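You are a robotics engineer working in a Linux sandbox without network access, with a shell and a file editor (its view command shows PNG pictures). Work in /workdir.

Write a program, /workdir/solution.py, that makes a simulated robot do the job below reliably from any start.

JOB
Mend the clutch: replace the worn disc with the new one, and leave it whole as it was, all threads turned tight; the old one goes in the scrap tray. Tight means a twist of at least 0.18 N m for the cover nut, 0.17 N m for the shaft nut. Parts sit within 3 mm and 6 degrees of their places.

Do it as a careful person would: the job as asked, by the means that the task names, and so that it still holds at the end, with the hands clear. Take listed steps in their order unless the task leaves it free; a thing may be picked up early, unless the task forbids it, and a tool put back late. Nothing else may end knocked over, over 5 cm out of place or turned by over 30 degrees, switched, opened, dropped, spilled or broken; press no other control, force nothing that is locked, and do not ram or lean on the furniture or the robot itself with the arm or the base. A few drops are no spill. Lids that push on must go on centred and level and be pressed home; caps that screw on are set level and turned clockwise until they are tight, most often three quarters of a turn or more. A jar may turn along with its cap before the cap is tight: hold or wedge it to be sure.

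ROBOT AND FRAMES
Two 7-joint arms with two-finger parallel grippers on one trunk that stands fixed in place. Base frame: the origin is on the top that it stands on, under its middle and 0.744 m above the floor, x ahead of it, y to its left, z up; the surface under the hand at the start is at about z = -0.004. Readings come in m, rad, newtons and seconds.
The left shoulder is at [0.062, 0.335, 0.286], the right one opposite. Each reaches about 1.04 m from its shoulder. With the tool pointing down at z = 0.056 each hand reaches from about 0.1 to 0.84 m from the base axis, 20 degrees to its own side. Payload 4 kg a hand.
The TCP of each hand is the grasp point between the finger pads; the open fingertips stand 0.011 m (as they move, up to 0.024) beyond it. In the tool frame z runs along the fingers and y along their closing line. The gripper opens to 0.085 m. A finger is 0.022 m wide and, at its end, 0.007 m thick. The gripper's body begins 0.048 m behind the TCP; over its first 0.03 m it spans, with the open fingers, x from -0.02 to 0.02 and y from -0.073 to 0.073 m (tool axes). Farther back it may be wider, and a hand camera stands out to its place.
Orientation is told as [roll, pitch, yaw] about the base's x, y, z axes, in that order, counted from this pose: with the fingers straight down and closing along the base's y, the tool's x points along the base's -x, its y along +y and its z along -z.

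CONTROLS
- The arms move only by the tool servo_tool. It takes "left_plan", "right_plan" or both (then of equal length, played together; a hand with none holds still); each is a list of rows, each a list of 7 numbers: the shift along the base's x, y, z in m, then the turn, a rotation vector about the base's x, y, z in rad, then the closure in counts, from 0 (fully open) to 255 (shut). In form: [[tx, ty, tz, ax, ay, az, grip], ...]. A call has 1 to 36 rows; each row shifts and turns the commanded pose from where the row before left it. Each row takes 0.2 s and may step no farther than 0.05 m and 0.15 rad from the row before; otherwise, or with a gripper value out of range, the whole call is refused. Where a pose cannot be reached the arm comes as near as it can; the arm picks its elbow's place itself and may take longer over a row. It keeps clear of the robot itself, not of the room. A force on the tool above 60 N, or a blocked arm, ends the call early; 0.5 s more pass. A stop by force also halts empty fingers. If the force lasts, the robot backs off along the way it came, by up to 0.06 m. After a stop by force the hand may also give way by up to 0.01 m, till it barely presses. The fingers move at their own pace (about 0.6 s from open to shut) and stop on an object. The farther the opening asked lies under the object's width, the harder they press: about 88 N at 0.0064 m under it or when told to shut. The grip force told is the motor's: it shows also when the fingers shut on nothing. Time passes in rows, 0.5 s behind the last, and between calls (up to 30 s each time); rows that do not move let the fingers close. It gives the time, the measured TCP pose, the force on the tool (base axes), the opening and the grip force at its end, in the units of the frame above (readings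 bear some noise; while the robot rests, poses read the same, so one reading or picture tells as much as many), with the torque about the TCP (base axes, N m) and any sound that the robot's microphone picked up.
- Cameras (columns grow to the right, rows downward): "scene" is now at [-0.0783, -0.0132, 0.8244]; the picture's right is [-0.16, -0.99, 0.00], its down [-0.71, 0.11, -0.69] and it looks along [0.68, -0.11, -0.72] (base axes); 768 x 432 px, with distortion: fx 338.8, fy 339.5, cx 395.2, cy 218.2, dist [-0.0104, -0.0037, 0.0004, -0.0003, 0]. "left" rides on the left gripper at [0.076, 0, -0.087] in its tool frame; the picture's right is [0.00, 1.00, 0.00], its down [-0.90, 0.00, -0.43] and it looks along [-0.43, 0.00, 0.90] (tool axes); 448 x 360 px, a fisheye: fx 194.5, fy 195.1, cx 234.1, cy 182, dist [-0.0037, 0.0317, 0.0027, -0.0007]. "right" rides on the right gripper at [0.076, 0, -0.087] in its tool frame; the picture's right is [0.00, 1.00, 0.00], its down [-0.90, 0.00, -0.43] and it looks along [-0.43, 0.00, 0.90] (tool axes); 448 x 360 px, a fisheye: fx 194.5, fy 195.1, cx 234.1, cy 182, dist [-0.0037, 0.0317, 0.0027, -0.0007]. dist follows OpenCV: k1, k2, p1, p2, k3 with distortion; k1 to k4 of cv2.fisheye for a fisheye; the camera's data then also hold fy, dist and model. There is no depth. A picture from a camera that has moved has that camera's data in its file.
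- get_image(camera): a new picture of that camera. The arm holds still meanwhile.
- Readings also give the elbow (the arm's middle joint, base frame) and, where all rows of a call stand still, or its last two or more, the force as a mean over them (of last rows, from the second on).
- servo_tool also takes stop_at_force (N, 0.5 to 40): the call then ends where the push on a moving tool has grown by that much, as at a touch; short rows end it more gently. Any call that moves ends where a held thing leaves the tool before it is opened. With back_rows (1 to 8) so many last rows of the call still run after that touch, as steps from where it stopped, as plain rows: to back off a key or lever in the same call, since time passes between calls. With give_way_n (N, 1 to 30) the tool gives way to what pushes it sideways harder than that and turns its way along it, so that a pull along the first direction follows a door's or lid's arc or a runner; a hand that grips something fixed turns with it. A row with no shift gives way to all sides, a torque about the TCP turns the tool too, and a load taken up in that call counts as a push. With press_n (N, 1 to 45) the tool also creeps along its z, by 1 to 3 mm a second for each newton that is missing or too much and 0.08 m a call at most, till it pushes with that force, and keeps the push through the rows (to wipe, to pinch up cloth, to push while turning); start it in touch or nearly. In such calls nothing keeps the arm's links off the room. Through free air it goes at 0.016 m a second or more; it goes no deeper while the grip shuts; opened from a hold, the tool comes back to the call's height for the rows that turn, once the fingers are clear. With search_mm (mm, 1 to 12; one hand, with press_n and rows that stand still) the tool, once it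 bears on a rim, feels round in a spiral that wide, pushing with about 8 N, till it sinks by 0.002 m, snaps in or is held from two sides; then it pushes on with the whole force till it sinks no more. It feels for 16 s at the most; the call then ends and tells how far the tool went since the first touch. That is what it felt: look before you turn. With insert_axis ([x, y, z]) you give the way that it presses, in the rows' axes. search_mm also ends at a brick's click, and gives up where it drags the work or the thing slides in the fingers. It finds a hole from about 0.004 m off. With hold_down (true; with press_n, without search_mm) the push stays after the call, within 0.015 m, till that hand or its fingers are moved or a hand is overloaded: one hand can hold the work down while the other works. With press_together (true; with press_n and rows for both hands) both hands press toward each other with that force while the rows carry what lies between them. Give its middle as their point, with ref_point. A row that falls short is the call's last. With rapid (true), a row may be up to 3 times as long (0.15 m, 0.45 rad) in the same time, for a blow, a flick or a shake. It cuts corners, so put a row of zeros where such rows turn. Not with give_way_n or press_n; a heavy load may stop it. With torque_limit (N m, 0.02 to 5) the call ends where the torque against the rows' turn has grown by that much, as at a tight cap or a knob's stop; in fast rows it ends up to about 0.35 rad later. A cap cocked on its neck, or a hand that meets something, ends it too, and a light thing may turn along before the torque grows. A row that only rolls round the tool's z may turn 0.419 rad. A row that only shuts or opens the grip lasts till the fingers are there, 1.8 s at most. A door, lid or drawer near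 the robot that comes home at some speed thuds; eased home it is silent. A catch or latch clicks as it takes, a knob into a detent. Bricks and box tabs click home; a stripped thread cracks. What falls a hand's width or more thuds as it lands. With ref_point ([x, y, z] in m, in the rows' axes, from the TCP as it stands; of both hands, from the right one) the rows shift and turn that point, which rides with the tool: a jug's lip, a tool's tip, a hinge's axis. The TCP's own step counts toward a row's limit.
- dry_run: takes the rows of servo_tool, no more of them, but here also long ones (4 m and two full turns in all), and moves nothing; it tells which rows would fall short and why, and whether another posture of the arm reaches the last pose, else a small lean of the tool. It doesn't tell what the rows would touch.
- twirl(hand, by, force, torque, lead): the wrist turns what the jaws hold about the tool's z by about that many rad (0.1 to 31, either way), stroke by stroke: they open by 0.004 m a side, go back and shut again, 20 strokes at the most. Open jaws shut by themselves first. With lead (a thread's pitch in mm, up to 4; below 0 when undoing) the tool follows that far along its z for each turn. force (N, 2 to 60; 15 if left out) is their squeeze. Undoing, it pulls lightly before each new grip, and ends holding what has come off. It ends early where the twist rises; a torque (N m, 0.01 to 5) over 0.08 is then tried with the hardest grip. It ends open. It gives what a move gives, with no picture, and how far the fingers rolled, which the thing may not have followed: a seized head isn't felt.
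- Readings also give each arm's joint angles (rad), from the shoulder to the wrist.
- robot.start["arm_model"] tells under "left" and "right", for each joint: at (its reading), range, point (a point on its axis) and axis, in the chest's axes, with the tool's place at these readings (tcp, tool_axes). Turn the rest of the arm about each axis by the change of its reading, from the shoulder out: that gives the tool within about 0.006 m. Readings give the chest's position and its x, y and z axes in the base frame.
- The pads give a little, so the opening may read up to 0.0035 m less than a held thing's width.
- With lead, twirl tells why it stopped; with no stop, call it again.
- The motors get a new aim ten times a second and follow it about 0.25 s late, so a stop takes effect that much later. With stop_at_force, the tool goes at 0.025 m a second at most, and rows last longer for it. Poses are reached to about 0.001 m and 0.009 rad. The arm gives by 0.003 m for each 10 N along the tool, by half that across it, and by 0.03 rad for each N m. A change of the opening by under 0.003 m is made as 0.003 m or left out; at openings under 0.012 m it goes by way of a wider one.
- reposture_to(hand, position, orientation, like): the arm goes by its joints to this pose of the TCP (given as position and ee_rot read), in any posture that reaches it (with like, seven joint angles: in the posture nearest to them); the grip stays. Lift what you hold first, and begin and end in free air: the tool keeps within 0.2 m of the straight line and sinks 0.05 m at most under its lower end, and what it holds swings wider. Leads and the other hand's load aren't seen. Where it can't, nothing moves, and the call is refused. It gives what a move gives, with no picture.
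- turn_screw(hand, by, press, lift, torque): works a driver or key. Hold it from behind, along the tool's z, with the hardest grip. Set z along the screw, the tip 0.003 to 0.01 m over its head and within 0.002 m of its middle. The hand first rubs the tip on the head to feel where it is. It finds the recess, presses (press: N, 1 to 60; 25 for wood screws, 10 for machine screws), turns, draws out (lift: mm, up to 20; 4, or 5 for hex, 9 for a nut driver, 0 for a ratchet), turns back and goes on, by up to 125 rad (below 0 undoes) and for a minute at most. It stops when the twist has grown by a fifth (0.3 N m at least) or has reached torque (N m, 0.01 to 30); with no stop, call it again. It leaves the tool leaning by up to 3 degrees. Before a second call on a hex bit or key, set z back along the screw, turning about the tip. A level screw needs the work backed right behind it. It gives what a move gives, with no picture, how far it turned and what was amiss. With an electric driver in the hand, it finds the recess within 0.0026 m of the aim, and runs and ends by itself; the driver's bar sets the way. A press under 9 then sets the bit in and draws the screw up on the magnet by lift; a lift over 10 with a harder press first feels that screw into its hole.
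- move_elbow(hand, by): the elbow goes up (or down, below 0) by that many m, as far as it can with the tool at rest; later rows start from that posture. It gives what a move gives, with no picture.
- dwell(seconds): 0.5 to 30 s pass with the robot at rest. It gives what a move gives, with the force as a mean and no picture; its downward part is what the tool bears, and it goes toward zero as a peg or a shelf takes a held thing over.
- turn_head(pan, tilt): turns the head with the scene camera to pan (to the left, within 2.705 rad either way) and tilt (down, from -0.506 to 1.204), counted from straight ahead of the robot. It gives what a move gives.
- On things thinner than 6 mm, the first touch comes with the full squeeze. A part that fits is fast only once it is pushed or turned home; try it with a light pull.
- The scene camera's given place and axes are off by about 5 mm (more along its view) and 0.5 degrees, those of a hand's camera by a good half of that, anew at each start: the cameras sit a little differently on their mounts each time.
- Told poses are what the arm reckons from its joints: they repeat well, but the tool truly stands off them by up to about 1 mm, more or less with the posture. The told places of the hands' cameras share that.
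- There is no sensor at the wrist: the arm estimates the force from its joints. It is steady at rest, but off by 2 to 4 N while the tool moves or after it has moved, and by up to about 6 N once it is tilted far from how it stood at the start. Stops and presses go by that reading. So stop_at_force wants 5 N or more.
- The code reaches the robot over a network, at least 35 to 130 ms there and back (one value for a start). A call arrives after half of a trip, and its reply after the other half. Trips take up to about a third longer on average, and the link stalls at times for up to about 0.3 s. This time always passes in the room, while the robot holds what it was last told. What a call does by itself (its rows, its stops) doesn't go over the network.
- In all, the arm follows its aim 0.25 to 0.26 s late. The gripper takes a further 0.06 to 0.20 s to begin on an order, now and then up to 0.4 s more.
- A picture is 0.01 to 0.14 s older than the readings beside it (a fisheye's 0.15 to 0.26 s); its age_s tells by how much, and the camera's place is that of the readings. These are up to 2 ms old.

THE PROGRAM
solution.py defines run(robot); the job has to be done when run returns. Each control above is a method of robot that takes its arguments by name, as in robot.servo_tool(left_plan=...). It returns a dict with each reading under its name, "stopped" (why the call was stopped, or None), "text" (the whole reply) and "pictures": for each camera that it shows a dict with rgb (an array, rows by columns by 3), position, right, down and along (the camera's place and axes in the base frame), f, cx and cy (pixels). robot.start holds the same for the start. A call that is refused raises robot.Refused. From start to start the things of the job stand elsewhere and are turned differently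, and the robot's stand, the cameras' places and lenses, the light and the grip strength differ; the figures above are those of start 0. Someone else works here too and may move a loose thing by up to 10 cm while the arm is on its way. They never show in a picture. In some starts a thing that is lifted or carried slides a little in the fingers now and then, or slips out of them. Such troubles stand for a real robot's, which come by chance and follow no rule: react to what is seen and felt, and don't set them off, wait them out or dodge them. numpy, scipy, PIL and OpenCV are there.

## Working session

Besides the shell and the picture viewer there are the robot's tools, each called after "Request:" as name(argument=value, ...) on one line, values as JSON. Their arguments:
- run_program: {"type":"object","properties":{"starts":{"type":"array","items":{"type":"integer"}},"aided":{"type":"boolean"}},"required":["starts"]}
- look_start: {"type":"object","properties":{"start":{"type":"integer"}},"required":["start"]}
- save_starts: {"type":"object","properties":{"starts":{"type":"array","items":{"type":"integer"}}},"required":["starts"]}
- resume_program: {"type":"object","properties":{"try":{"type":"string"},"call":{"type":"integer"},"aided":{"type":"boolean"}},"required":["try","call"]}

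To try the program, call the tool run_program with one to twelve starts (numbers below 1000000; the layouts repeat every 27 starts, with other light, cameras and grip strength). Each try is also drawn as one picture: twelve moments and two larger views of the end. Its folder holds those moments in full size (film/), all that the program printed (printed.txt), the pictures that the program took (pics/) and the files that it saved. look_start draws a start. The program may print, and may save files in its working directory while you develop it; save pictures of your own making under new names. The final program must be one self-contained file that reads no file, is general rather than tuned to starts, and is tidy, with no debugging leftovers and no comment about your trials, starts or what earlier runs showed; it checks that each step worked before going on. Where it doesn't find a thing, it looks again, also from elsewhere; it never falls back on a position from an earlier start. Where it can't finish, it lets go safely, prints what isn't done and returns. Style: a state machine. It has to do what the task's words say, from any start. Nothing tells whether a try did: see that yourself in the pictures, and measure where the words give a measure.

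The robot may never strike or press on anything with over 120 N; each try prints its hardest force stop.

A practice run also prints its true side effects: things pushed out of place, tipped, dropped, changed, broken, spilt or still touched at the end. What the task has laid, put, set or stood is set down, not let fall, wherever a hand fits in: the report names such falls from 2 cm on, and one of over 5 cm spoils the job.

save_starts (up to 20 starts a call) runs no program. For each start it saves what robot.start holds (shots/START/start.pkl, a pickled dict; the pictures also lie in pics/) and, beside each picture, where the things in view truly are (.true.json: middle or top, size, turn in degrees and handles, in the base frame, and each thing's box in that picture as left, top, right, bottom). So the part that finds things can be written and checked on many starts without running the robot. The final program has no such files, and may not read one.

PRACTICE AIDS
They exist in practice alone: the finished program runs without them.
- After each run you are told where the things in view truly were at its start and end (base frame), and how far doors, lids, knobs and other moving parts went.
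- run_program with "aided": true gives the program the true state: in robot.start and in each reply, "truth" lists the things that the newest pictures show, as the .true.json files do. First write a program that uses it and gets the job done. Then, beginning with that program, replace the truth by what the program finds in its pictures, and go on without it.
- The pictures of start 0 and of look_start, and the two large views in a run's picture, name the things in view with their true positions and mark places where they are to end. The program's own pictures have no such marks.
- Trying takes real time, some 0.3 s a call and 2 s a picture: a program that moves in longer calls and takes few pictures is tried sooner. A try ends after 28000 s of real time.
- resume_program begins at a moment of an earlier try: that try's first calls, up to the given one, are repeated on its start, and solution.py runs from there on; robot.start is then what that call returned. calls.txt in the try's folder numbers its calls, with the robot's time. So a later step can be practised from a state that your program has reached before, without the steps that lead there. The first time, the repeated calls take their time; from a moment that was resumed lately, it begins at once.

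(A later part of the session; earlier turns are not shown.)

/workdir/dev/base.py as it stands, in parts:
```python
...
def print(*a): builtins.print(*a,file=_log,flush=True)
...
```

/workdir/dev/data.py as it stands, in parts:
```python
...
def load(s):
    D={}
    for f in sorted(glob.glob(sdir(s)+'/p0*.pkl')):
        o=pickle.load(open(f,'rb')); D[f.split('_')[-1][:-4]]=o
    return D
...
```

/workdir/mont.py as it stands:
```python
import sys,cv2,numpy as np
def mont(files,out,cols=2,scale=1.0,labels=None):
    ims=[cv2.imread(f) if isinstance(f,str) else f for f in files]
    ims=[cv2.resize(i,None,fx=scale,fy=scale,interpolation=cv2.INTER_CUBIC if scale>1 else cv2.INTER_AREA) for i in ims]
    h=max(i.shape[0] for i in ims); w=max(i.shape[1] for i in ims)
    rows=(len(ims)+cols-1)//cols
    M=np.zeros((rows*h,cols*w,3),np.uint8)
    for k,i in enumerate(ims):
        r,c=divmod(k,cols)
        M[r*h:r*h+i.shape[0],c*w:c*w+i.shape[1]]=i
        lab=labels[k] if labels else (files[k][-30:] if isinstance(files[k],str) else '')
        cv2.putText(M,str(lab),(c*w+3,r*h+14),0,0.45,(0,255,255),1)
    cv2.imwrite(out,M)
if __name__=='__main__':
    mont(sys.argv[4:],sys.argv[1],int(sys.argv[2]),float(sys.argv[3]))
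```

View /workdir/v/a.png

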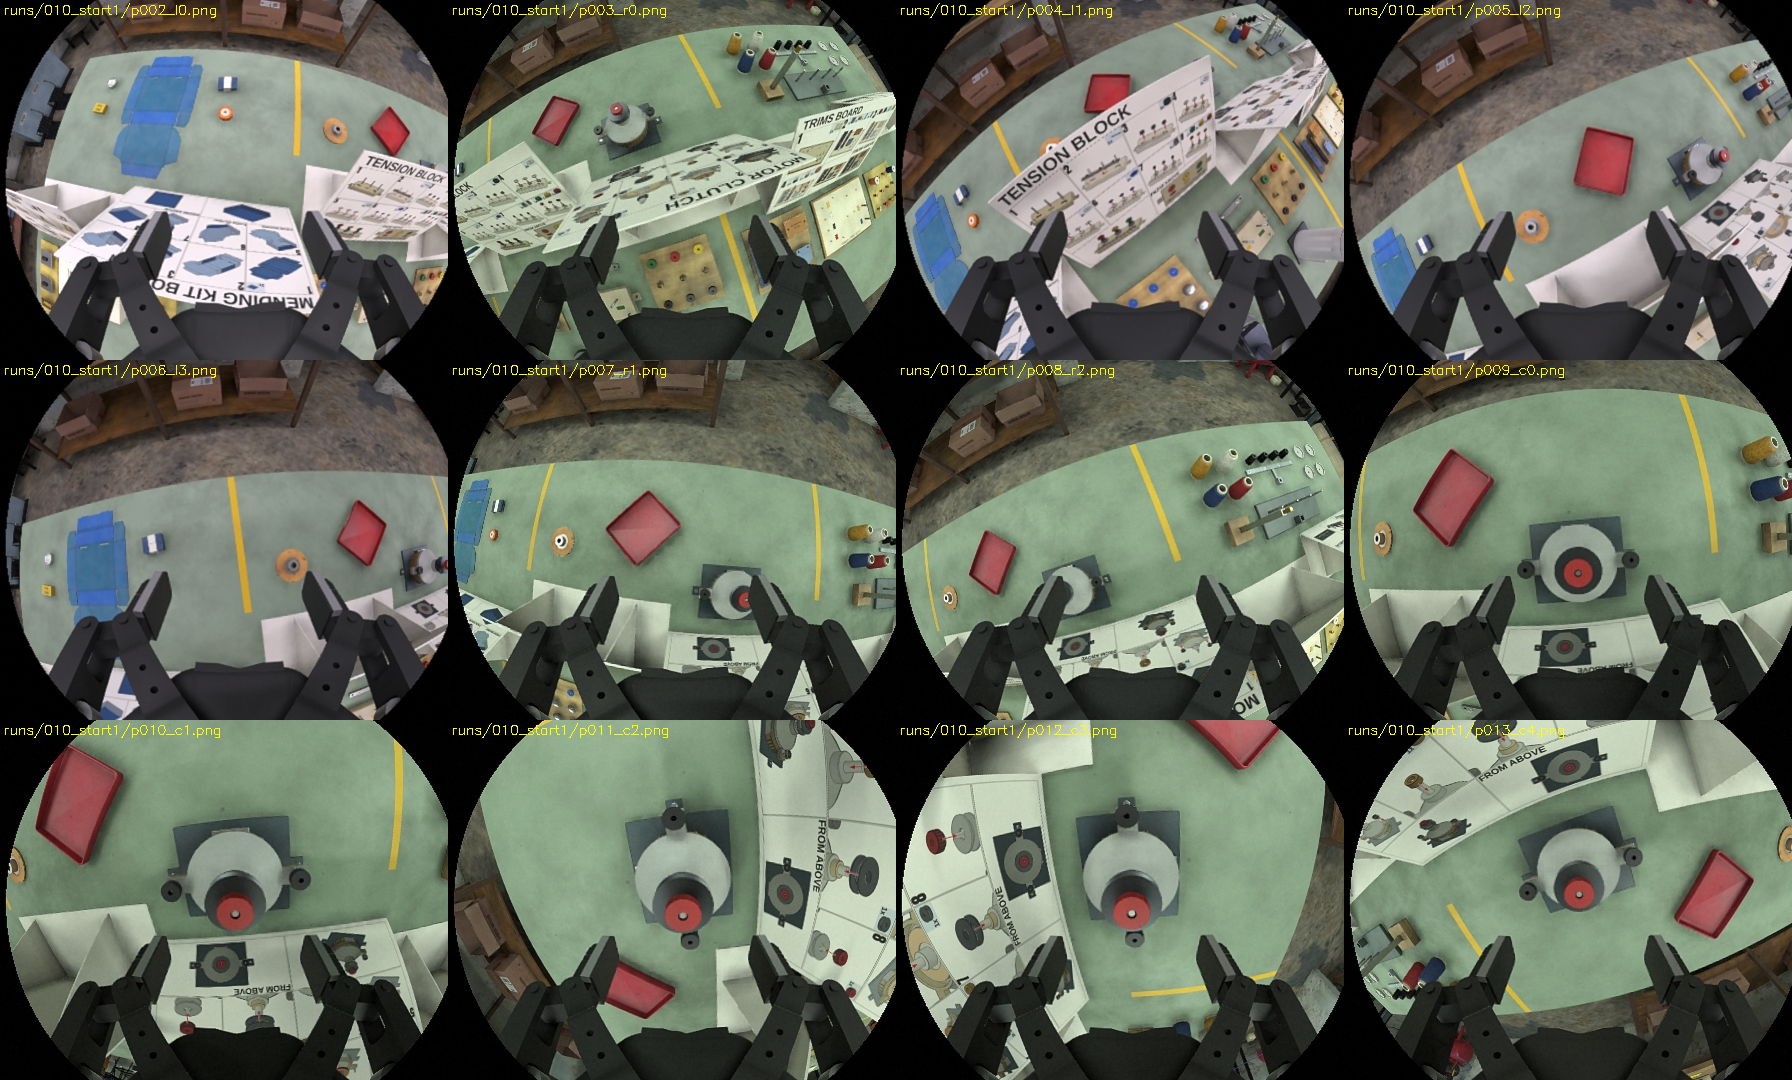

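View /workdir/v/b.png

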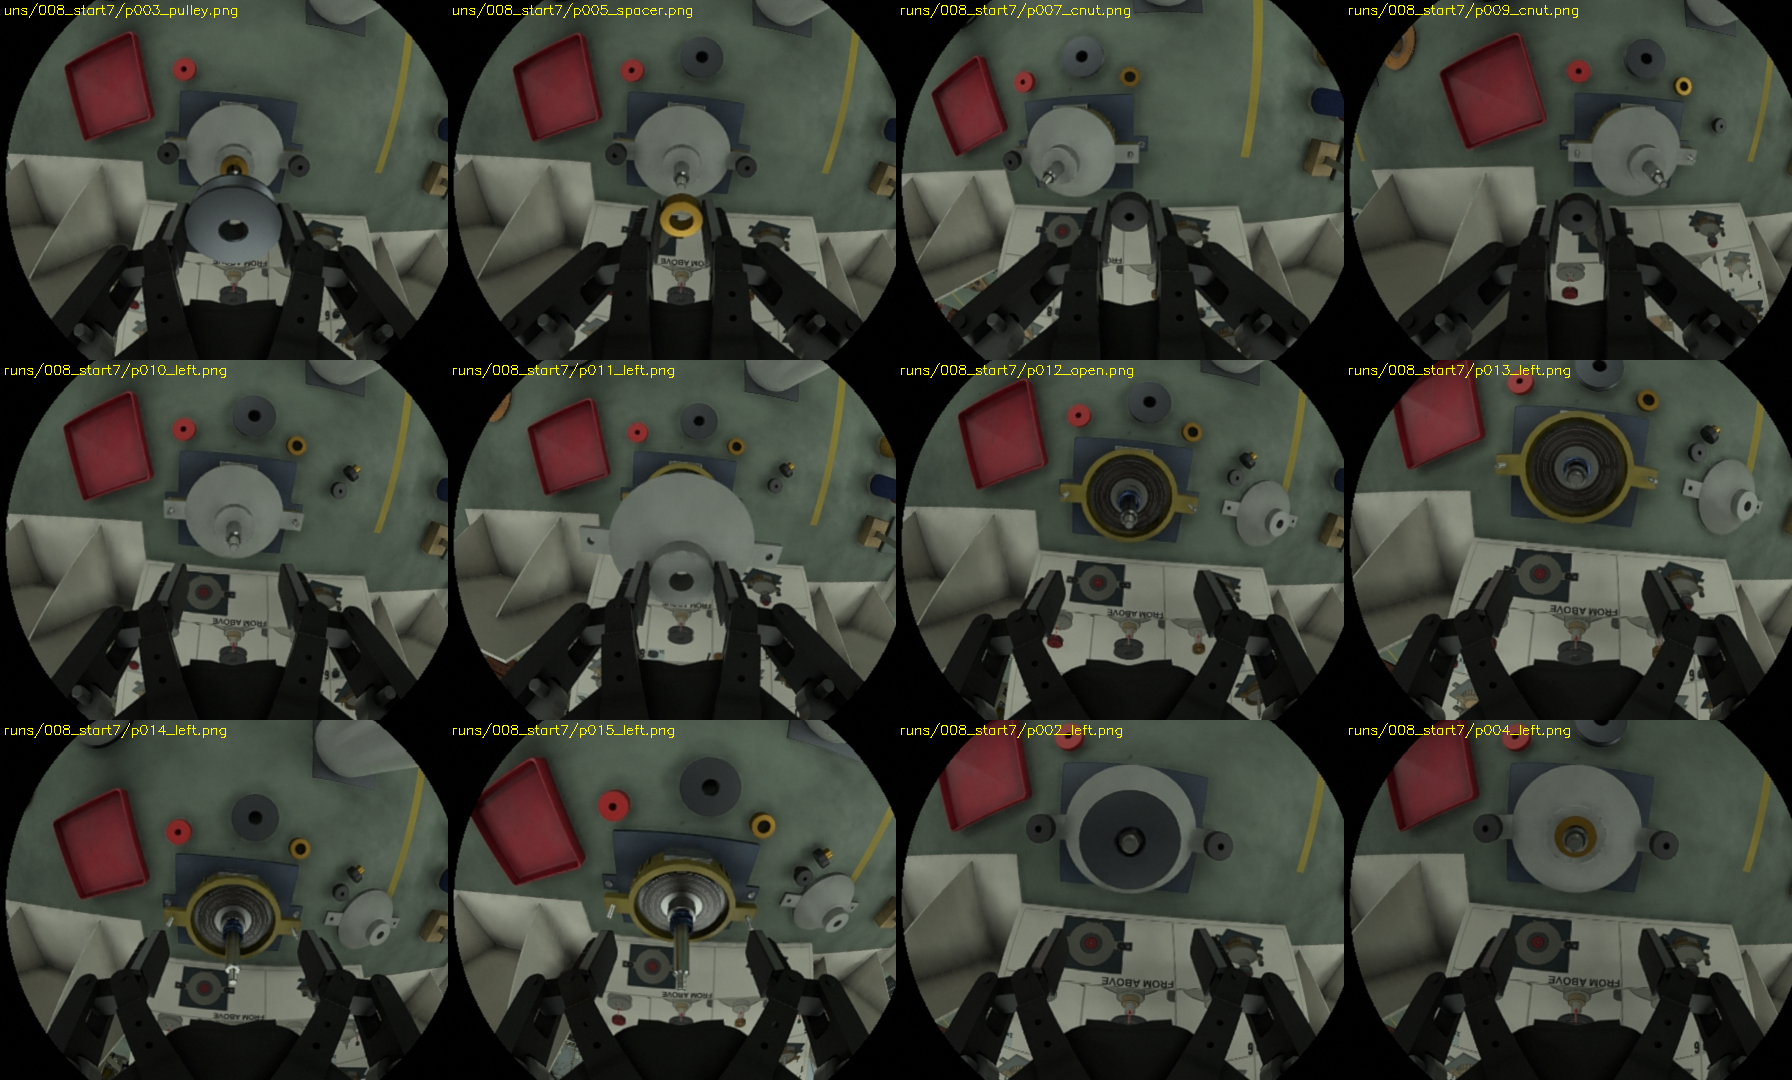

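```bash
cd /workdir; sed -n '/def run/,$p' runs/008_start7/solution.py; grep -n "cover nut" runs/008_start7/log.txt | tail -8; grep -nE "^(park|down|set|touch|place)" runs/008_start7/log.txt | cut -c1-200 | tail; python3 - <<'EOF'
import cv2
a=cv2.imread('runs/008_start7/p015_left.png')[100:260,320:448]; b=cv2.imread('runs/008_start7/p013_left.png')[40:200,320:448]; c=cv2.imread('runs/008_start7/p013_left.png')[30:190,165:293];d=cv2.imread('runs/008_start7/p015_left.png')[120:280,165:293]
import numpy as np
cv2.imwrite('v/a.png',cv2.resize(np.clip(np.hstack([a,b,c,d])*1.7,0,255).astype('uint8'),None,fx=3.4,fy=3.4,interpolation=cv2.INTER_CUBIC))
EOF
```

```text
def run(robot):
    a=Arm(robot,'left',0.027)
    C=np.array([0.303,0.179])
    r=Arm(robot,'right'); r.move([0.18,-0.05,0.25]); r.move([0.2,-0.3,0.35],Rof([0,0,0]))
    def park(xy,zc,w):
        a.up(0.2); a.move([*xy,0.2]); a.up(zc+0.008,tag='above')
        a.up(zc-0.01,step=0.004,stop_at_force=6,tag='touch')
        a.rel([0,0,0],hold=2,tag='rest')
        a.grip(w); a.rel([0,0,0.05],tag='up50'); a.up(0.2)
    a.move([*C,0.2],Rof([0,0,-1.58])); a.move(R=Rof([0,0,0])) if False else a.roll(-4.703)
    a.move([*C,0.2],Rof([0,0,0]),tag='home')
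    park([0.19,0.11],0.024,0.045)
    a.move([C[0]+0.02,C[1],0.2],w=0.08); a.pic(); a.move([C[0]+0.06,C[1],0.15]); a.pic();a.up(0.2)
    a.move([*C,0.2]); a.up(0.110+tip(0.058)); a.grip(0.054,'pulley')
    a.up(0.2,step=0.01,tag='lift'); show(a.pic(name='pulley')); pass
    park([0.17,0.2],0.02,0.075)
    a.move([C[0]+0.06,C[1],0.2],w=0.08); a.up(0.15); a.pic(); a.up(0.2)
    a.move([*C,0.2],w=0.045); a.up(0.098+tip(0.028)); a.grip(0.024,'spacer')
    a.up(0.2,step=0.01,tag='lift'); a.pic(name='spacer'); pass
    park([0.22,0.27],0.024,0.045)
    for N,P in (([0.3113,0.2585],[0.27,0.34]),([0.2947,0.0995],[0.22,0.38])):
        a.move([*N,0.2],Rof([0,0,-0.1]),w=0.036)
        z=0.064+tip(0.026)
        a.up(z); a.pic(); pass
        for i in range(14):
            a.grip(0.021); a.roll(3.14,0.0005); z0=a.meas()[0][2]
            o=a.rel([0,0,0.003])
            if a.meas()[0][2]-z0>0.0024: break
            a.rel([0,0,-0.003]); a.grip(0.036); a.roll(-3.14)
        print('strokes',i+1); a.up(0.2); a.roll(-3.14); a.pic(name='cnut')
        park(P,0.034,0.04)
    a.move([*C,0.2],Rof([0,0,0]),w=0.06); a.pic(); pass
    a.up(0.087+tip(0.036)); a.grip(0.03,'cover')
    a.rel([0,0,0.03],step=0.005,tag='lift'); pass; a.up(0.24,step=0.02); a.pic(); pass
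    a.move([0.33,0.42,0.24]); a.up(0.07,tag='above'); a.up(0.04,step=0.004,stop_at_force=6,tag='touch'); a.grip(0.06); a.up(0.2)
    a.move([C[0]+0.02,C[1],0.2],w=0.085); show(a.pic(name='open')); a.move([C[0]+0.06,C[1],0.17]); a.pic(); a.move([C[0]-0.06,C[1],0.17]); a.pic()
    a.move([C[0]-0.06,C[1],0.12],Rof([0,-0.5,0])); a.pic()
34:   T cover nut [0.311, 0.259, 0.065] [0.026, 0.026, 0.021] -84.0 0 [0.054, 0.075]
35:   T cover nut [0.295, 0.1, 0.064] [0.026, 0.026, 0.021] -96.0 0 [0.053, 0.074]
244:   T cover nut [0.272, 0.34, 0.009] [0.026, 0.026, 0.021] 95.0 0 [-0.002, 0.019]
245:   T cover nut [0.24, 0.363, 0.011] [0.026, 0.026, 0.021] -136.0 90 [-0.007, 0.03]
25:touch [0.1906, 0.1105, 0.0247] [-0.003, 0.002, -0.002] F [0.1, -0.5, -0.1] T [0.08, 0.04, -0.09] w 0.0319 40.5 q7 2.704 e [0.1579, 0.1351, 0.646] stopped in row 4 (left hand): the force on the tool
84:touch [0.1714, 0.1991, 0.1354] [-0.002, 0.007, 0.0] F [1.0, 1.1, -0.3] T [-0.05, 0.14, -0.08] w 0.0576 24.5 q7 1.709 e [0.154, 0.3941, 0.6909] 205.0
134:touch [0.2217, 0.2695, 0.1314] [0.004, 0.012, 0.0] F [0.5, -1.4, -1.3] T [0.17, 0.07, 0.01] w 0.0275 29.9 q7 2.046 e [0.139, 0.4521, 0.6809] 225.9
183:touch [0.2734, 0.3398, 0.1023] [-0.003, 0.009, -0.107] F [1.8, -1.1, -1.4] T [0.14, 0.35, 0.13] w 0.0255 41.3 q7 3.058 e [0.145, 0.3741, 0.6961] 341.9
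232:touch [0.2213, 0.3813, 0.1401] [0.002, 0.0, -0.094] F [0.7, -0.5, 0.2] T [0.0, 0.19, 0.11] w 0.026 40.8 q7 2.777 e [0.0289, 0.4821, 0.677] 485.3
238:touch [0.3301, 0.4201, 0.0623] [0.002, -0.002, 0.0] F [1.4, -1.4, -2.3] T [0.26, 0.23, 0.14] w 0.0436 62.9 q7 2.356 e [0.1861, 0.5669, 0.6101] stopped in row 4 (left hand): the force on the tool c
```

View /workdir/v/a.png

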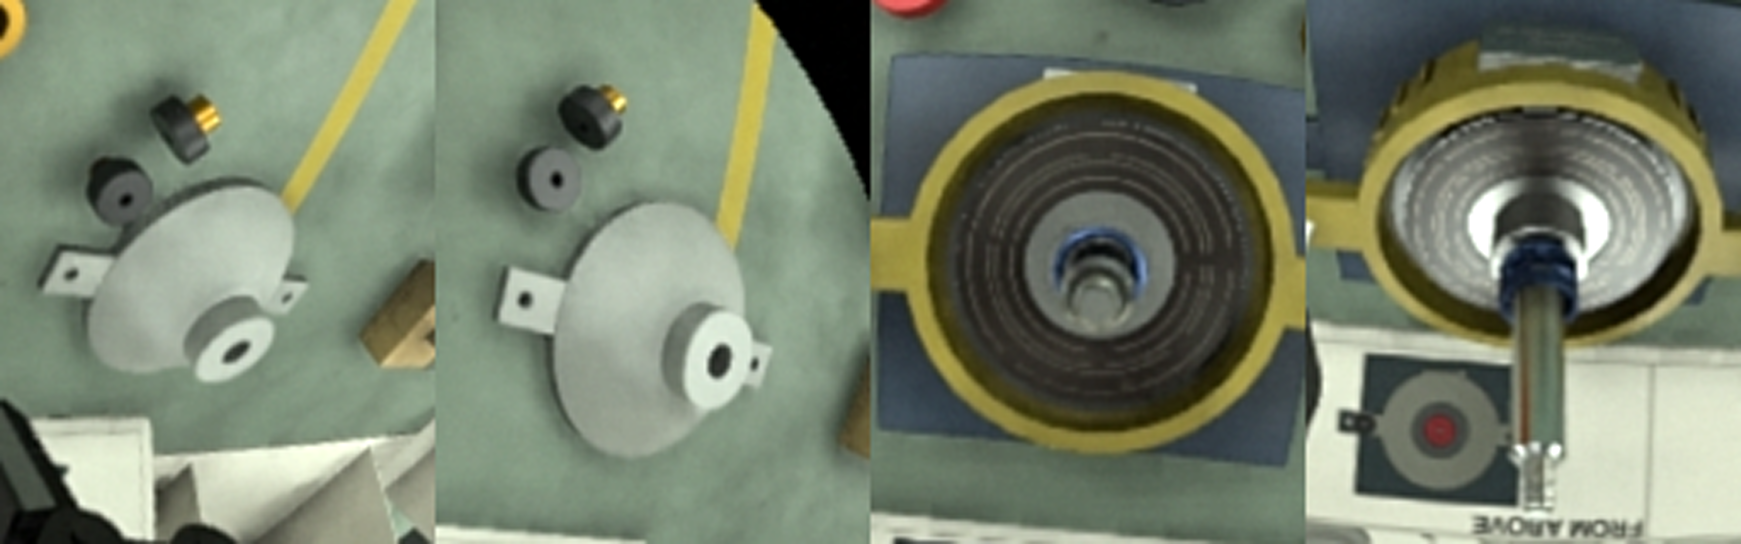

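```bash
cd /workdir; python3 - <<'EOF'
import pickle,numpy as np
s=pickle.load(open('shots/0/start.pkl','rb'))
print([k for k in s.keys()])
for h in('left','right'):
    m=s['arm_model'][h]
    for k,v in m.items():
        if k=='joints':
            for j in v: print(h,j)
        else: print(h,k,v)
TT=pickle.load(open('truth.pkl','rb'))
for k in (7,21,25):
    T=TT[k]
    for n in ('shaft nut','cover nut','new disc','scrap tray top','leaflet','overlock cone','square mast'):
        print(k,n,[(t.get('centre',t.get('top')),t['size'],t['yaw']) for t in T.get(n,[])])
EOF
python3 mont.py v/a.png 3 0.8 runs/009_start7/p001*.png runs/011_start21/p001*.png runs/011_start25/p001*.png; ls runs/011_start25/film | head -20
```

```text
['stopped', 'text', 'time_s', 'left_position', 'left_ee_rot', 'left_force', 'left_torque', 'left_opening', 'left_finger_force', 'left_joint angles', 'left_elbow', 'right_position', 'right_ee_rot', 'right_force', 'right_torque', 'right_opening', 'right_finger_force', 'right_joint angles', 'right_elbow', 'chest position', 'chest axes', 'head pan, tilt', 'pictures', 'arm_model']
left at [0.38467, 0.39078, -0.29671, 1.19834, 0.1117, 1.56765, 2.48099]
left range [[-3.05433, 3.05433], [-2.19911, 2.19911], [-3.05433, 3.05433], [0.03491, 2.53073], [-3.05433, 3.05433], [-2.04204, 2.04204], [-3.05433, 3.05433]]
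left point [[0.06, 0.33, -0.1283], [0.062, 0.335, 0.0], [0.1387, 0.3108, 0.1946], [0.2091, 0.2757, 0.3898], [0.3698, 0.1429, 0.3899], [0.4533, 0.0778, 0.3896], [0.4533, 0.0776, 0.2222]]
left axis [[0.0, 0.0, -1.0], [0.3752, 0.9269, 0.0], [0.3531, -0.1429, 0.9246], [0.6094, 0.785, -0.1113], [0.7897, -0.6134, -0.0028], [0.6134, 0.7897, 0.0002], [0.0004, 0.0, -1.0]]
left slides [False, False, False, False, False, False, False]
left tcp [0.4534, 0.0776, 0.0801]
left tool_axes [[-1.0, -0.0002, -0.0004], [-0.0002, 1.0, -0.0001], [0.0004, 0.0, -1.0]]
right at [1.97501, -0.56671, 1.34111, 1.53903, 0.55728, 1.71863, 2.55987]
right range [[-3.05433, 3.05433], [-2.19911, 2.19911], [-3.05433, 3.05433], [0.03491, 2.53073], [-3.05433, 3.05433], [-2.04204, 2.04204], [-3.05433, 3.05433]]
right point [[0.06, -0.33, -0.1283], [0.0649, -0.3279, 0.0], [0.1152, -0.4292, 0.1775], [0.1562, -0.5288, 0.3584], [0.325, -0.4113, 0.3927], [0.4124, -0.3535, 0.4085], [0.4126, -0.3532, 0.2411]]
right axis [[0.0, 0.0, 1.0], [-0.9194, -0.3933, 0.0], [-0.2111, 0.4936, -0.8437], [-0.5325, 0.6658, 0.5227], [-0.826, -0.5437, -0.149], [-0.5498, 0.8353, -0.0002], [-0.0016, -0.0008, 1.0]]
right slides [False, False, False, False, False, False, False]
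right tcp [0.4128, -0.3531, 0.099]
right tool_axes [[-1.0, -0.0003, -0.0016], [-0.0003, 1.0, 0.0008], [0.0016, 0.0008, -1.0]]
7 shaft nut [([0.303, 0.179, 0.135], [0.032, 0.032, 0.016], -96.0)]
7 cover nut [([0.311, 0.259, 0.065], [0.026, 0.026, 0.021], -84.0), ([0.295, 0.1, 0.064], [0.026, 0.026, 0.021], -96.0)]
7 new disc [([0.059, -0.202, 0.009], [0.094, 0.094, 0.022], 127.0)]
7 scrap tray top [([0.201, -0.021, 0.002], [0.13, 0.126], -80.0)]
7 leaflet [([0.522, 0.227, 0.137], [0.439, 0.201, 0.277], -96.0), ([0.406, -0.203, 0.137], [0.439, 0.201, 0.277], 84.0), ([0.484, -0.694, 0.137], [0.439, 0.201, 0.277], -96.0), ([0.614, 0.66, 0.137], [0.439, 0.201, 0.277], 84.0)]
7 overlock cone [([0.237, 0.618, 0.049], [0.051, 0.051, 0.1], -96.0)]
7 square mast [([0.351, 0.657, 0.114], [0.014, 0.014, 0.215], -96.0)]
21 shaft nut [([0.313, 0.399, 0.126], [0.03, 0.03, 0.015], -94.0)]
21 cover nut [([0.318, 0.473, 0.06], [0.024, 0.024, 0.02], -94.0), ([0.308, 0.324, 0.06], [0.024, 0.024, 0.02], -94.0)]
21 new disc [([0.194, 0.151, 0.009], [0.088, 0.088, 0.02], 49.0)]
21 scrap tray top [([0.162, -0.076, 0.003], [0.139, 0.138], -31.0)]
21 leaflet [([0.522, -0.468, 0.135], [0.429, 0.197, 0.271], -94.0), ([0.531, 0.454, 0.135], [0.429, 0.197, 0.271], -94.0), ([0.428, 0.02, 0.135], [0.429, 0.197, 0.271], 86.0)]
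21 overlock cone []
21 square mast []
25 shaft nut [([0.262, 0.259, 0.137], [0.032, 0.032, 0.016], 83.0)]
25 cover nut [([0.255, 0.338, 0.065], [0.026, 0.026, 0.021], -84.0), ([0.27, 0.181, 0.065], [0.026, 0.026, 0.021], -84.0)]
25 new disc [([0.197, -0.173, 0.011], [0.093, 0.093, 0.022], -34.0)]
25 scrap tray top [([0.175, 0.076, 0.004], [0.135, 0.132], -161.0)]
25 leaflet [([0.468, 0.35, 0.136], [0.431, 0.198, 0.272], -84.0), ([0.615, -0.56, 0.136], [0.431, 0.198, 0.272], -84.0), ([0.44, -0.095, 0.136], [0.431, 0.198, 0.272], 96.0)]
25 overlock cone []
25 square mast []
00_0s.png
01_8s.png
02_17s.png
03_17s.png
04_22s.png
05_29s.png
06_29s.png
07_34s.png
08_40s.png
09_49s.png
10_55s.png
11_56s.png
```

View /workdir/v/a.png

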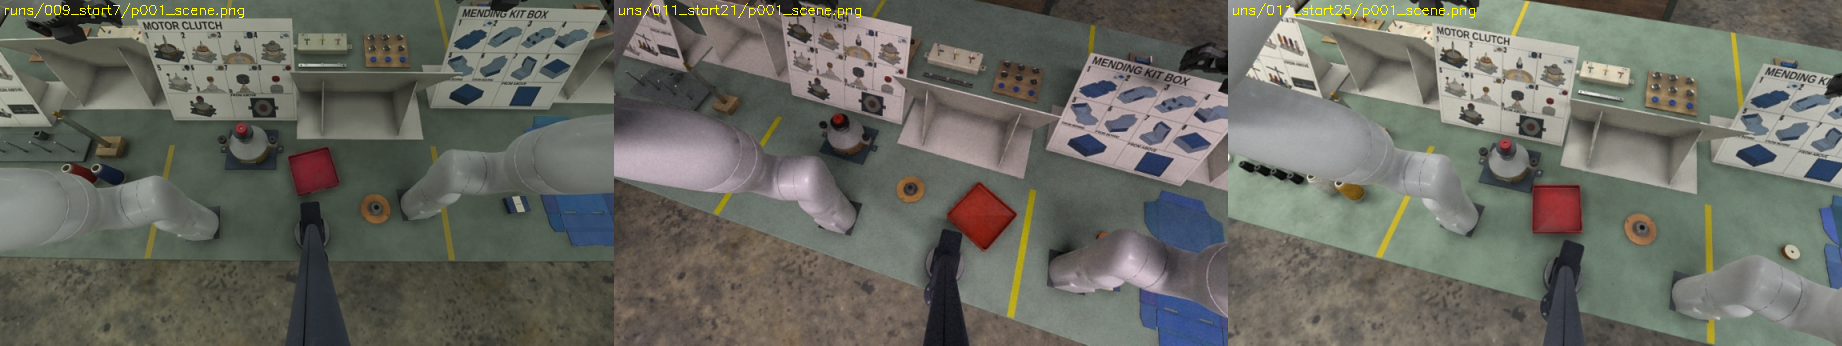

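```bash
cd /workdir; for s in 0 1 3 4; do echo == $s; grep -E "^(open|pull|touch|press|turn|grip)" runs/012_start$s/log.txt | cut -c1-150 | sed -n '6,22p' | sed -e 's/stopped in row/ST/' ; done; python3 - <<'EOF'
import pickle,numpy as np
TT=pickle.load(open('truth.pkl','rb'))
for k in (0,1,2,3,5,7,8,13,21,25):
    T=TT[k]; c=T['clutch cover'][0]; L=c['size'][0]; s=L/.182
    z0=T['new disc'][0]['foot_top_z'][0]
    n=T['cover nut']; sp=np.linalg.norm(np.subtract(n[0]['centre'][:2],n[1]['centre'][:2]))
    f=lambda n:np.round((np.array(T[n][0]['foot_top_z'])-z0)/s*1000,1)
    print(k,L,z0,'sp',round(sp/s,4),'cover',f('clutch cover'),'pul',f('belt pulley'),'nut',f('shaft nut'),'cn',f('cover nut'),'disc',f('new disc'),np.round(T['new disc'][0]['size'][0]/s,4))
EOF
```

```text
== 0
pull t 61.1 p [ 645.8 -315.4  142.5] yaw -0.206 F [0.6, 2.9, -6.8] Tz 0.2 g 25.0 nut [0.646, -0.316, 0.126] -27.0 0  
pull t 75.8 p [ 645.7 -315.2  143.4] yaw -0.208 F [0.7, 5.6, -8.4] Tz 0.03 g 25.0 nut [0.646, -0.316, 0.128] -53.0 0  
pull t 91.7 p [ 645.8 -315.   145.6] yaw -0.208 F [-0.5, 5.6, -6.3] Tz -0.06 g 25.0 nut [0.646, -0.316, 0.129] -80.0 0  
pull t 107.3 p [ 646.  -315.2  147.1] yaw -0.204 F [1.6, 1.5, -5.4] Tz 0.05 g 26.2 nut [0.646, -0.316, 0.13] -107.0 0  
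pull t 122.0 p [ 646.  -315.8  151.9] yaw -0.211 F [1.6, -1.3, 0.3] Tz -0.06 g 24.0 nut [0.646, -0.316, 0.134] -135.0 0  
touch t 125.5 p [ 646.1 -315.3  148.3] yaw -0.211 F [0.4, -2.1, -0.1] Tz 0.16 g 24.3 nut [0.646, -0.316, 0.13] -135.0 0 ST 7 (right hand):
press t 126.2 p [ 646.1 -315.3  148.3] yaw -0.209 F [0.6, -0.1, 1.4] Tz 0.15 g 24.2 nut [0.646, -0.316, 0.13] -135.0 0  
turn t 128.9 p [ 645.6 -315.8  147.4] yaw -3.114 F [-1.8, 1.2, 0.3] Tz 0.11 g 24.2 nut [0.646, -0.316, 0.13] 59.0 0  
turn t 132.3 p [ 646.5 -315.3  146.9] yaw 0.27 F [0.0, 2.2, 1.5] Tz 0.05 g 23.8 nut [0.646, -0.316, 0.129] -107.0 0  
pull t 133.1 p [ 646.5 -315.3  146.9] yaw 0.27 F [1.7, 1.7, -5.3] Tz 0.03 g 23.8 nut [0.646, -0.316, 0.129] -107.0 0  
grip t 142.2 p [ 646.4 -315.1  146.9] yaw -0.209 F [2.0, 2.7, 0.9] Tz 0.04 g 33.3 nut [0.646, -0.316, 0.129] -107.0 0  
turn t 144.9 p [ 645.2 -315.8  146.2] yaw -3.119 F [-2.0, -0.5, 0.7] Tz 0.12 g 33.2 nut [0.646, -0.316, 0.128] 86.0 0  
turn t 148.3 p [ 646.8 -315.3  145.7] yaw 0.269 F [-4.5, 1.6, -1.4] Tz 0.22 g 32.4 nut [0.646, -0.316, 0.128] -80.0 0  
pull t 149.1 p [ 646.8 -315.2  145.7] yaw 0.273 F [-1.7, 1.6, -8.6] Tz 0.19 g 33.3 nut [0.646, -0.316, 0.128] -80.0 0  
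grip t 158.0 p [ 646.4 -315.3  145.7] yaw -0.213 F [1.1, 0.9, -0.7] Tz 0.02 g 23.4 nut [0.646, -0.316, 0.128] -80.0 0  
turn t 161.2 p [ 645.1 -315.6  144.9] yaw -3.121 F [-3.0, -2.1, 0.8] Tz 0.08 g 24.0 nut [0.646, -0.316, 0.127] 114.0 0  
turn t 164.6 p [ 646.8 -315.4  144.7] yaw 0.267 F [3.4, 1.1, 1.9] Tz -0.09 g 24.4 nut [0.646, -0.316, 0.127] -52.0 0  
== 1
pull t 63.8 p [ 702.6 -327.7  140.9] yaw -0.23 F [1.1, 0.6, -6.6] Tz 0.06 g 27.6 nut [0.703, -0.328, 0.123] 12.0 0  
pull t 79.4 p [ 702.6 -327.6  142.2] yaw -0.23 F [2.0, 0.3, -8.4] Tz -0.14 g 28.2 nut [0.703, -0.328, 0.124] -16.0 0  
pull t 95.3 p [ 703.  -327.8  143.3] yaw -0.23 F [1.4, -0.1, -7.6] Tz -0.17 g 25.4 nut [0.703, -0.328, 0.125] -44.0 0  
pull t 110.9 p [ 702.8 -328.3  148.6] yaw -0.23 F [-0.6, -0.9, -1.2] Tz -0.09 g 27.6 nut [0.703, -0.329, 0.129] -72.0 0  
touch t 114.6 p [ 704.1 -327.5  153.4] yaw -0.23 F [1.0, 0.7, 2.0] Tz -0.28 g 27.5 nut [0.705, -0.328, 0.134] -72.0 1 ST 6 (right hand): t
press t 116.2 p [ 703.6 -327.6  150.3] yaw -0.23 F [-0.5, -0.3, -1.6] Tz -0.09 g 27.8 nut [0.704, -0.328, 0.131] -72.0 0  
turn t 119.1 p [ 703.2 -327.1  149.7] yaw -3.14 F [-0.9, -0.4, -1.0] Tz -0.04 g 27.7 nut [0.704, -0.328, 0.13] 121.0 1  
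turn t 122.7 p [ 703.5 -327.1  148. ] yaw 0.249 F [-2.2, 0.6, 0.8] Tz -0.18 g 28.2 nut [0.704, -0.328, 0.129] -44.0 0  
pull t 124.3 p [ 703.6 -327.2  150.9] yaw 0.255 F [0.2, -0.5, -2.3] Tz 0.03 g 27.5 nut [0.704, -0.328, 0.132] -44.0 0  
grip t 134.0 p [ 702.7 -327.8  148.4] yaw -0.232 F [-0.8, -0.4, -1.5] Tz -0.07 g 27.5 nut [0.703, -0.328, 0.125] -43.0 0  
turn t 136.8 p [ 703.2 -327.6  148. ] yaw -3.139 F [1.2, 1.0, -0.6] Tz -0.28 g 28.1 nut [0.703, -0.328, 0.125] 150.0 0  
turn t 142.3 p [ 702.6 -327.5  147.8] yaw 0.904 F [0.1, 0.5, 0.1] Tz -0.08 g 27.8 nut [0.703, -0.328, 0.124] 22.0 0 ST 7 (right hand): the
pull t 143.2 p [ 702.6 -327.5  147.8] yaw 0.906 F [1.6, -0.1, -8.5] Tz -0.07 g 27.8 nut [0.703, -0.328, 0.124] 22.0 0  
grip t 152.8 p [ 703.1 -328.2  148.8] yaw -1.234 F [-1.1, -1.4, -1.5] Tz 0.03 g 28.3 nut [0.703, -0.328, 0.124] 22.0 0  
turn t 155.6 p [ 702.7 -326.8  148.4] yaw 2.147 F [-4.0, -0.5, 0.3] Tz -0.12 g 28.2 nut [0.703, -0.328, 0.124] -144.0 0  
turn t 160.2 p [ 703.3 -327.3  147.9] yaw -0.464 F [1.5, 1.0, 0.9] Tz -0.21 g 27.7 nut [0.703, -0.328, 0.123] 66.0 0  
grip t 169.0 p [ 702.2 -327.   146.3] yaw -0.943 F [1.0, -0.8, -2.2] Tz -0.08 g 24.9 nut [0.703, -0.328, 0.123] 66.0 0  
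== 3
pull t 59.8 p [ 675.7 -276.3  143.9] yaw -0.15 F [1.0, -1.9, -7.2] Tz -0.07 g 18.0 nut [0.676, -0.276, 0.128] -167.0 0  
pull t 74.5 p [ 675.6 -276.4  145.4] yaw -0.152 F [0.7, 0.0, -8.6] Tz 0.03 g 19.8 nut [0.676, -0.276, 0.129] 165.0 0  
pull t 89.3 p [ 675.6 -276.3  150.2] yaw -0.152 F [1.0, -0.6, -1.7] Tz 0.04 g 19.5 nut [0.675, -0.276, 0.133] 137.0 0  
touch t 92.7 p [ 677.1 -274.1  153.7] yaw -0.154 F [0.4, -2.2, 0.5] Tz 0.0 g 19.0 nut [0.677, -0.274, 0.136] 137.0 0 ST 6 (right hand): th
press t 93.4 p [ 677.  -274.   153.7] yaw -0.154 F [0.1, -2.1, 1.7] Tz 0.01 g 18.3 nut [0.677, -0.274, 0.136] 137.0 0  
turn t 97.1 p [ 676.  -275.2  151.7] yaw -3.058 F [-5.7, -4.0, 0.9] Tz 0.01 g 18.8 nut [0.676, -0.276, 0.135] -30.0 0  
turn t 102.0 p [ 676.3 -275.1  151. ] yaw 0.328 F [-6.0, -6.5, 0.7] Tz 0.07 g 18.6 nut [0.676, -0.276, 0.134] 164.0 0  
pull t 102.9 p [ 677.1 -273.8  154.2] yaw 0.334 F [0.5, -1.7, 0.6] Tz 0.11 g 19.2 nut [0.677, -0.274, 0.137] 165.0 0  
grip t 111.9 p [ 675.8 -276.5  151.2] yaw -0.152 F [0.1, 0.3, 0.3] Tz 0.27 g 22.3 nut [0.676, -0.276, 0.13] 165.0 0  
turn t 114.6 p [ 675.6 -275.7  150.6] yaw -3.054 F [-2.7, -0.7, 0.0] Tz -0.05 g 21.9 nut [0.676, -0.276, 0.129] -2.0 0  
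turn t 120.1 p [ 675.5 -275.7  149.8] yaw 0.331 F [-1.8, 1.9, 0.9] Tz 0.12 g 20.7 nut [0.676, -0.276, 0.129] -169.0 0  
pull t 120.9 p [ 675.5 -275.7  149.9] yaw 0.331 F [-0.3, 2.0, -5.5] Tz 0.14 g 21.3 nut [0.676, -0.276, 0.129] -169.0 0  
grip t 130.0 p [ 675.9 -276.7  151.4] yaw -0.155 F [0.1, 0.0, 2.1] Tz 0.02 g 19.6 nut [0.676, -0.276, 0.129] -169.0 0  
turn t 134.2 p [ 675.4 -275.7  150.6] yaw -3.058 F [-4.0, -2.0, 1.9] Tz -0.05 g 19.3 nut [0.676, -0.276, 0.128] 25.0 0  
turn t 135.8 p [ 675.5 -275.6  150.3] yaw 2.485 F [-0.8, -1.5, 1.4] Tz 0.07 g 18.8 nut [0.676, -0.276, 0.128] -17.0 0 ST 3 (right hand): t
grip t 141.3 p [ 676.1 -276.3  150.3] yaw -1.156 F [-0.5, -0.6, 1.8] Tz -0.09 g 20.9 nut [0.676, -0.276, 0.128] -17.0 0  
turn t 144.0 p [ 675.7 -275.8  149.8] yaw -2.96 F [-0.4, -2.5, 0.7] Tz 0.04 g 20.7 nut [0.676, -0.276, 0.128] -121.0 0 ST 6 (right hand): 
== 4
pull t 61.0 p [ 674.8 -267.9  148.3] yaw -0.131 F [3.9, -1.7, -5.0] Tz -0.18 g 19.9 nut [0.674, -0.267, 0.132] 8.0 0  
pull t 76.0 p [ 674.8 -268.   150.2] yaw -0.133 F [3.1, -2.1, -7.4] Tz 0.02 g 22.0 nut [0.674, -0.267, 0.133] -22.0 0  
pull t 91.2 p [ 674.7 -268.   151.6] yaw -0.131 F [2.0, -0.6, -7.0] Tz -0.07 g 24.1 nut [0.674, -0.267, 0.134] -49.0 0  
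pull t 106.2 p [ 674.5 -267.8  153. ] yaw -0.133 F [4.6, -1.2, -4.7] Tz 0.1 g 20.3 nut [0.674, -0.267, 0.135] -77.0 0  
pull t 120.8 p [ 673.8 -267.7  158.1] yaw -0.136 F [2.8, -0.7, -1.5] Tz 0.02 g 21.9 nut [0.674, -0.267, 0.139] -106.0 1  
touch t 124.3 p [ 676.3 -265.1  160.1] yaw -0.134 F [-0.5, 0.0, -1.2] Tz -0.06 g 21.6 nut [0.676, -0.264, 0.142] -106.0 0 ST 6 (right hand
press t 125.1 p [ 676.3 -265.1  160.1] yaw -0.134 F [-0.5, -0.1, 0.2] Tz -0.06 g 21.9 nut [0.676, -0.264, 0.142] -106.0 0  
turn t 128.4 p [ 677.  -266.1  160.5] yaw -3.039 F [-2.4, 0.2, 2.8] Tz 0.08 g 21.8 nut [0.677, -0.265, 0.142] 88.0 0  
turn t 131.8 p [ 677.4 -265.5  160.5] yaw 0.344 F [2.6, -2.4, 3.5] Tz 0.05 g 21.8 nut [0.678, -0.264, 0.142] -78.0 1  
pull t 132.6 p [ 675.7 -265.   160.7] yaw 0.347 F [1.4, 1.1, -1.7] Tz -0.02 g 22.0 nut [0.676, -0.263, 0.142] -78.0 0  
grip t 142.2 p [ 674.5 -262.9  160.1] yaw -0.133 F [2.0, 5.0, 0.5] Tz -0.12 g 2.9 nut [0.672, -0.261, 0.136] -24.0 55  
turn t 146.4 p [ 673.8 -270.5  158.9] yaw -3.039 F [-2.1, -3.5, -0.4] Tz -0.11 g 2.4 nut [0.676, -0.274, 0.136] 168.0 56  
turn t 151.3 p [ 673.6 -265.6  157.3] yaw 0.347 F [-1.0, 1.1, -1.0] Tz -0.01 g 1.1 nut [0.672, -0.26, 0.135] 5.0 58  
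pull t 152.2 p [ 673.4 -267.2  160.5] yaw 0.351 F [0.6, 0.2, -2.8] Tz 0.05 g 0.1 nut [0.672, -0.26, 0.135] 3.0 58  
grip t 162.2 p [ 673.8 -262.2  159.5] yaw -0.134 F [1.0, 5.4, 1.4] Tz 0.04 g 19.5 nut [0.67, -0.261, 0.135] 18.0 59  
turn t 164.6 p [ 677.9 -269.   161.1] yaw -2.018 F [0.8, 1.0, -2.5] Tz -0.12 g 0.1 nut [0.686, -0.25, 0.133] -144.0 39 ST 6 (right hand): 
grip t 169.1 p [ 674.6 -267.7  161.1] yaw -0.834 F [1.2, -0.9, -0.5] Tz 0.04 g 0.0 nut [0.681, -0.249, 0.128] -137.0 0  
0 0.168 -0.004 sp 0.1605 cover [47.7 98.6] pul [110.5 127.8] nut [130.  146.2] cn [55.2 76.9] disc [ 0.  21.7] 0.0942
1 0.17 -0.008 sp 0.1592 cover [48.2 98.5] pul [110.3 128.5] nut [128.5 144.5] cn [54.6 76. ] disc [ 0.  22.5] 0.0942
2 0.171 -0.007 sp 0.1602 cover [49. 99.] pul [110.7 128.8] nut [129.8 145.8] cn [56.4 77.7] disc [ 0.  22.4] 0.0937
3 0.172 -0.006 sp 0.1593 cover [47.6 98.4] pul [110. 128.] nut [130.2 146. ] cn [55.  76.2] disc [ 0.  22.2] 0.0942
5 0.176 -0.01 sp 0.1593 cover [47.6 98.2] pul [109.6 128.2] nut [128.2 144.8] cn [55.8 77.6] disc [ 0.  21.7] 0.0941
7 0.182 -0.002 sp 0.1598 cover [48. 98.] pul [110. 128.] nut [129. 145.] cn [56. 77.] disc [ 0. 22.] 0.094
8 0.168 -0.004 sp 0.1604 cover [48.7 98.6] pul [110.5 128.9] nut [130.  146.2] cn [56.3 76.9] disc [ 0.  22.8] 0.0942
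13 0.171 -0.007 sp 0.1609 cover [47.9 97.9] pul [110.7 128.8] nut [128.8 144.7] cn [55.3 76.6] disc [ 0.  22.4] 0.0937
21 0.169 -0.001 sp 0.1608 cover [48.5 98. ] pul [109.8 128.2] nut [129.2 144.3] cn [54.9 76.5] disc [ 0.  21.5] 0.0948
25 0.18 0.0 sp 0.1595 cover [47.5 98.1] pul [110.2 127.4] nut [130.4 145.6] cn [54.6 75.8] disc [ 0.  22.2] 0.094
```

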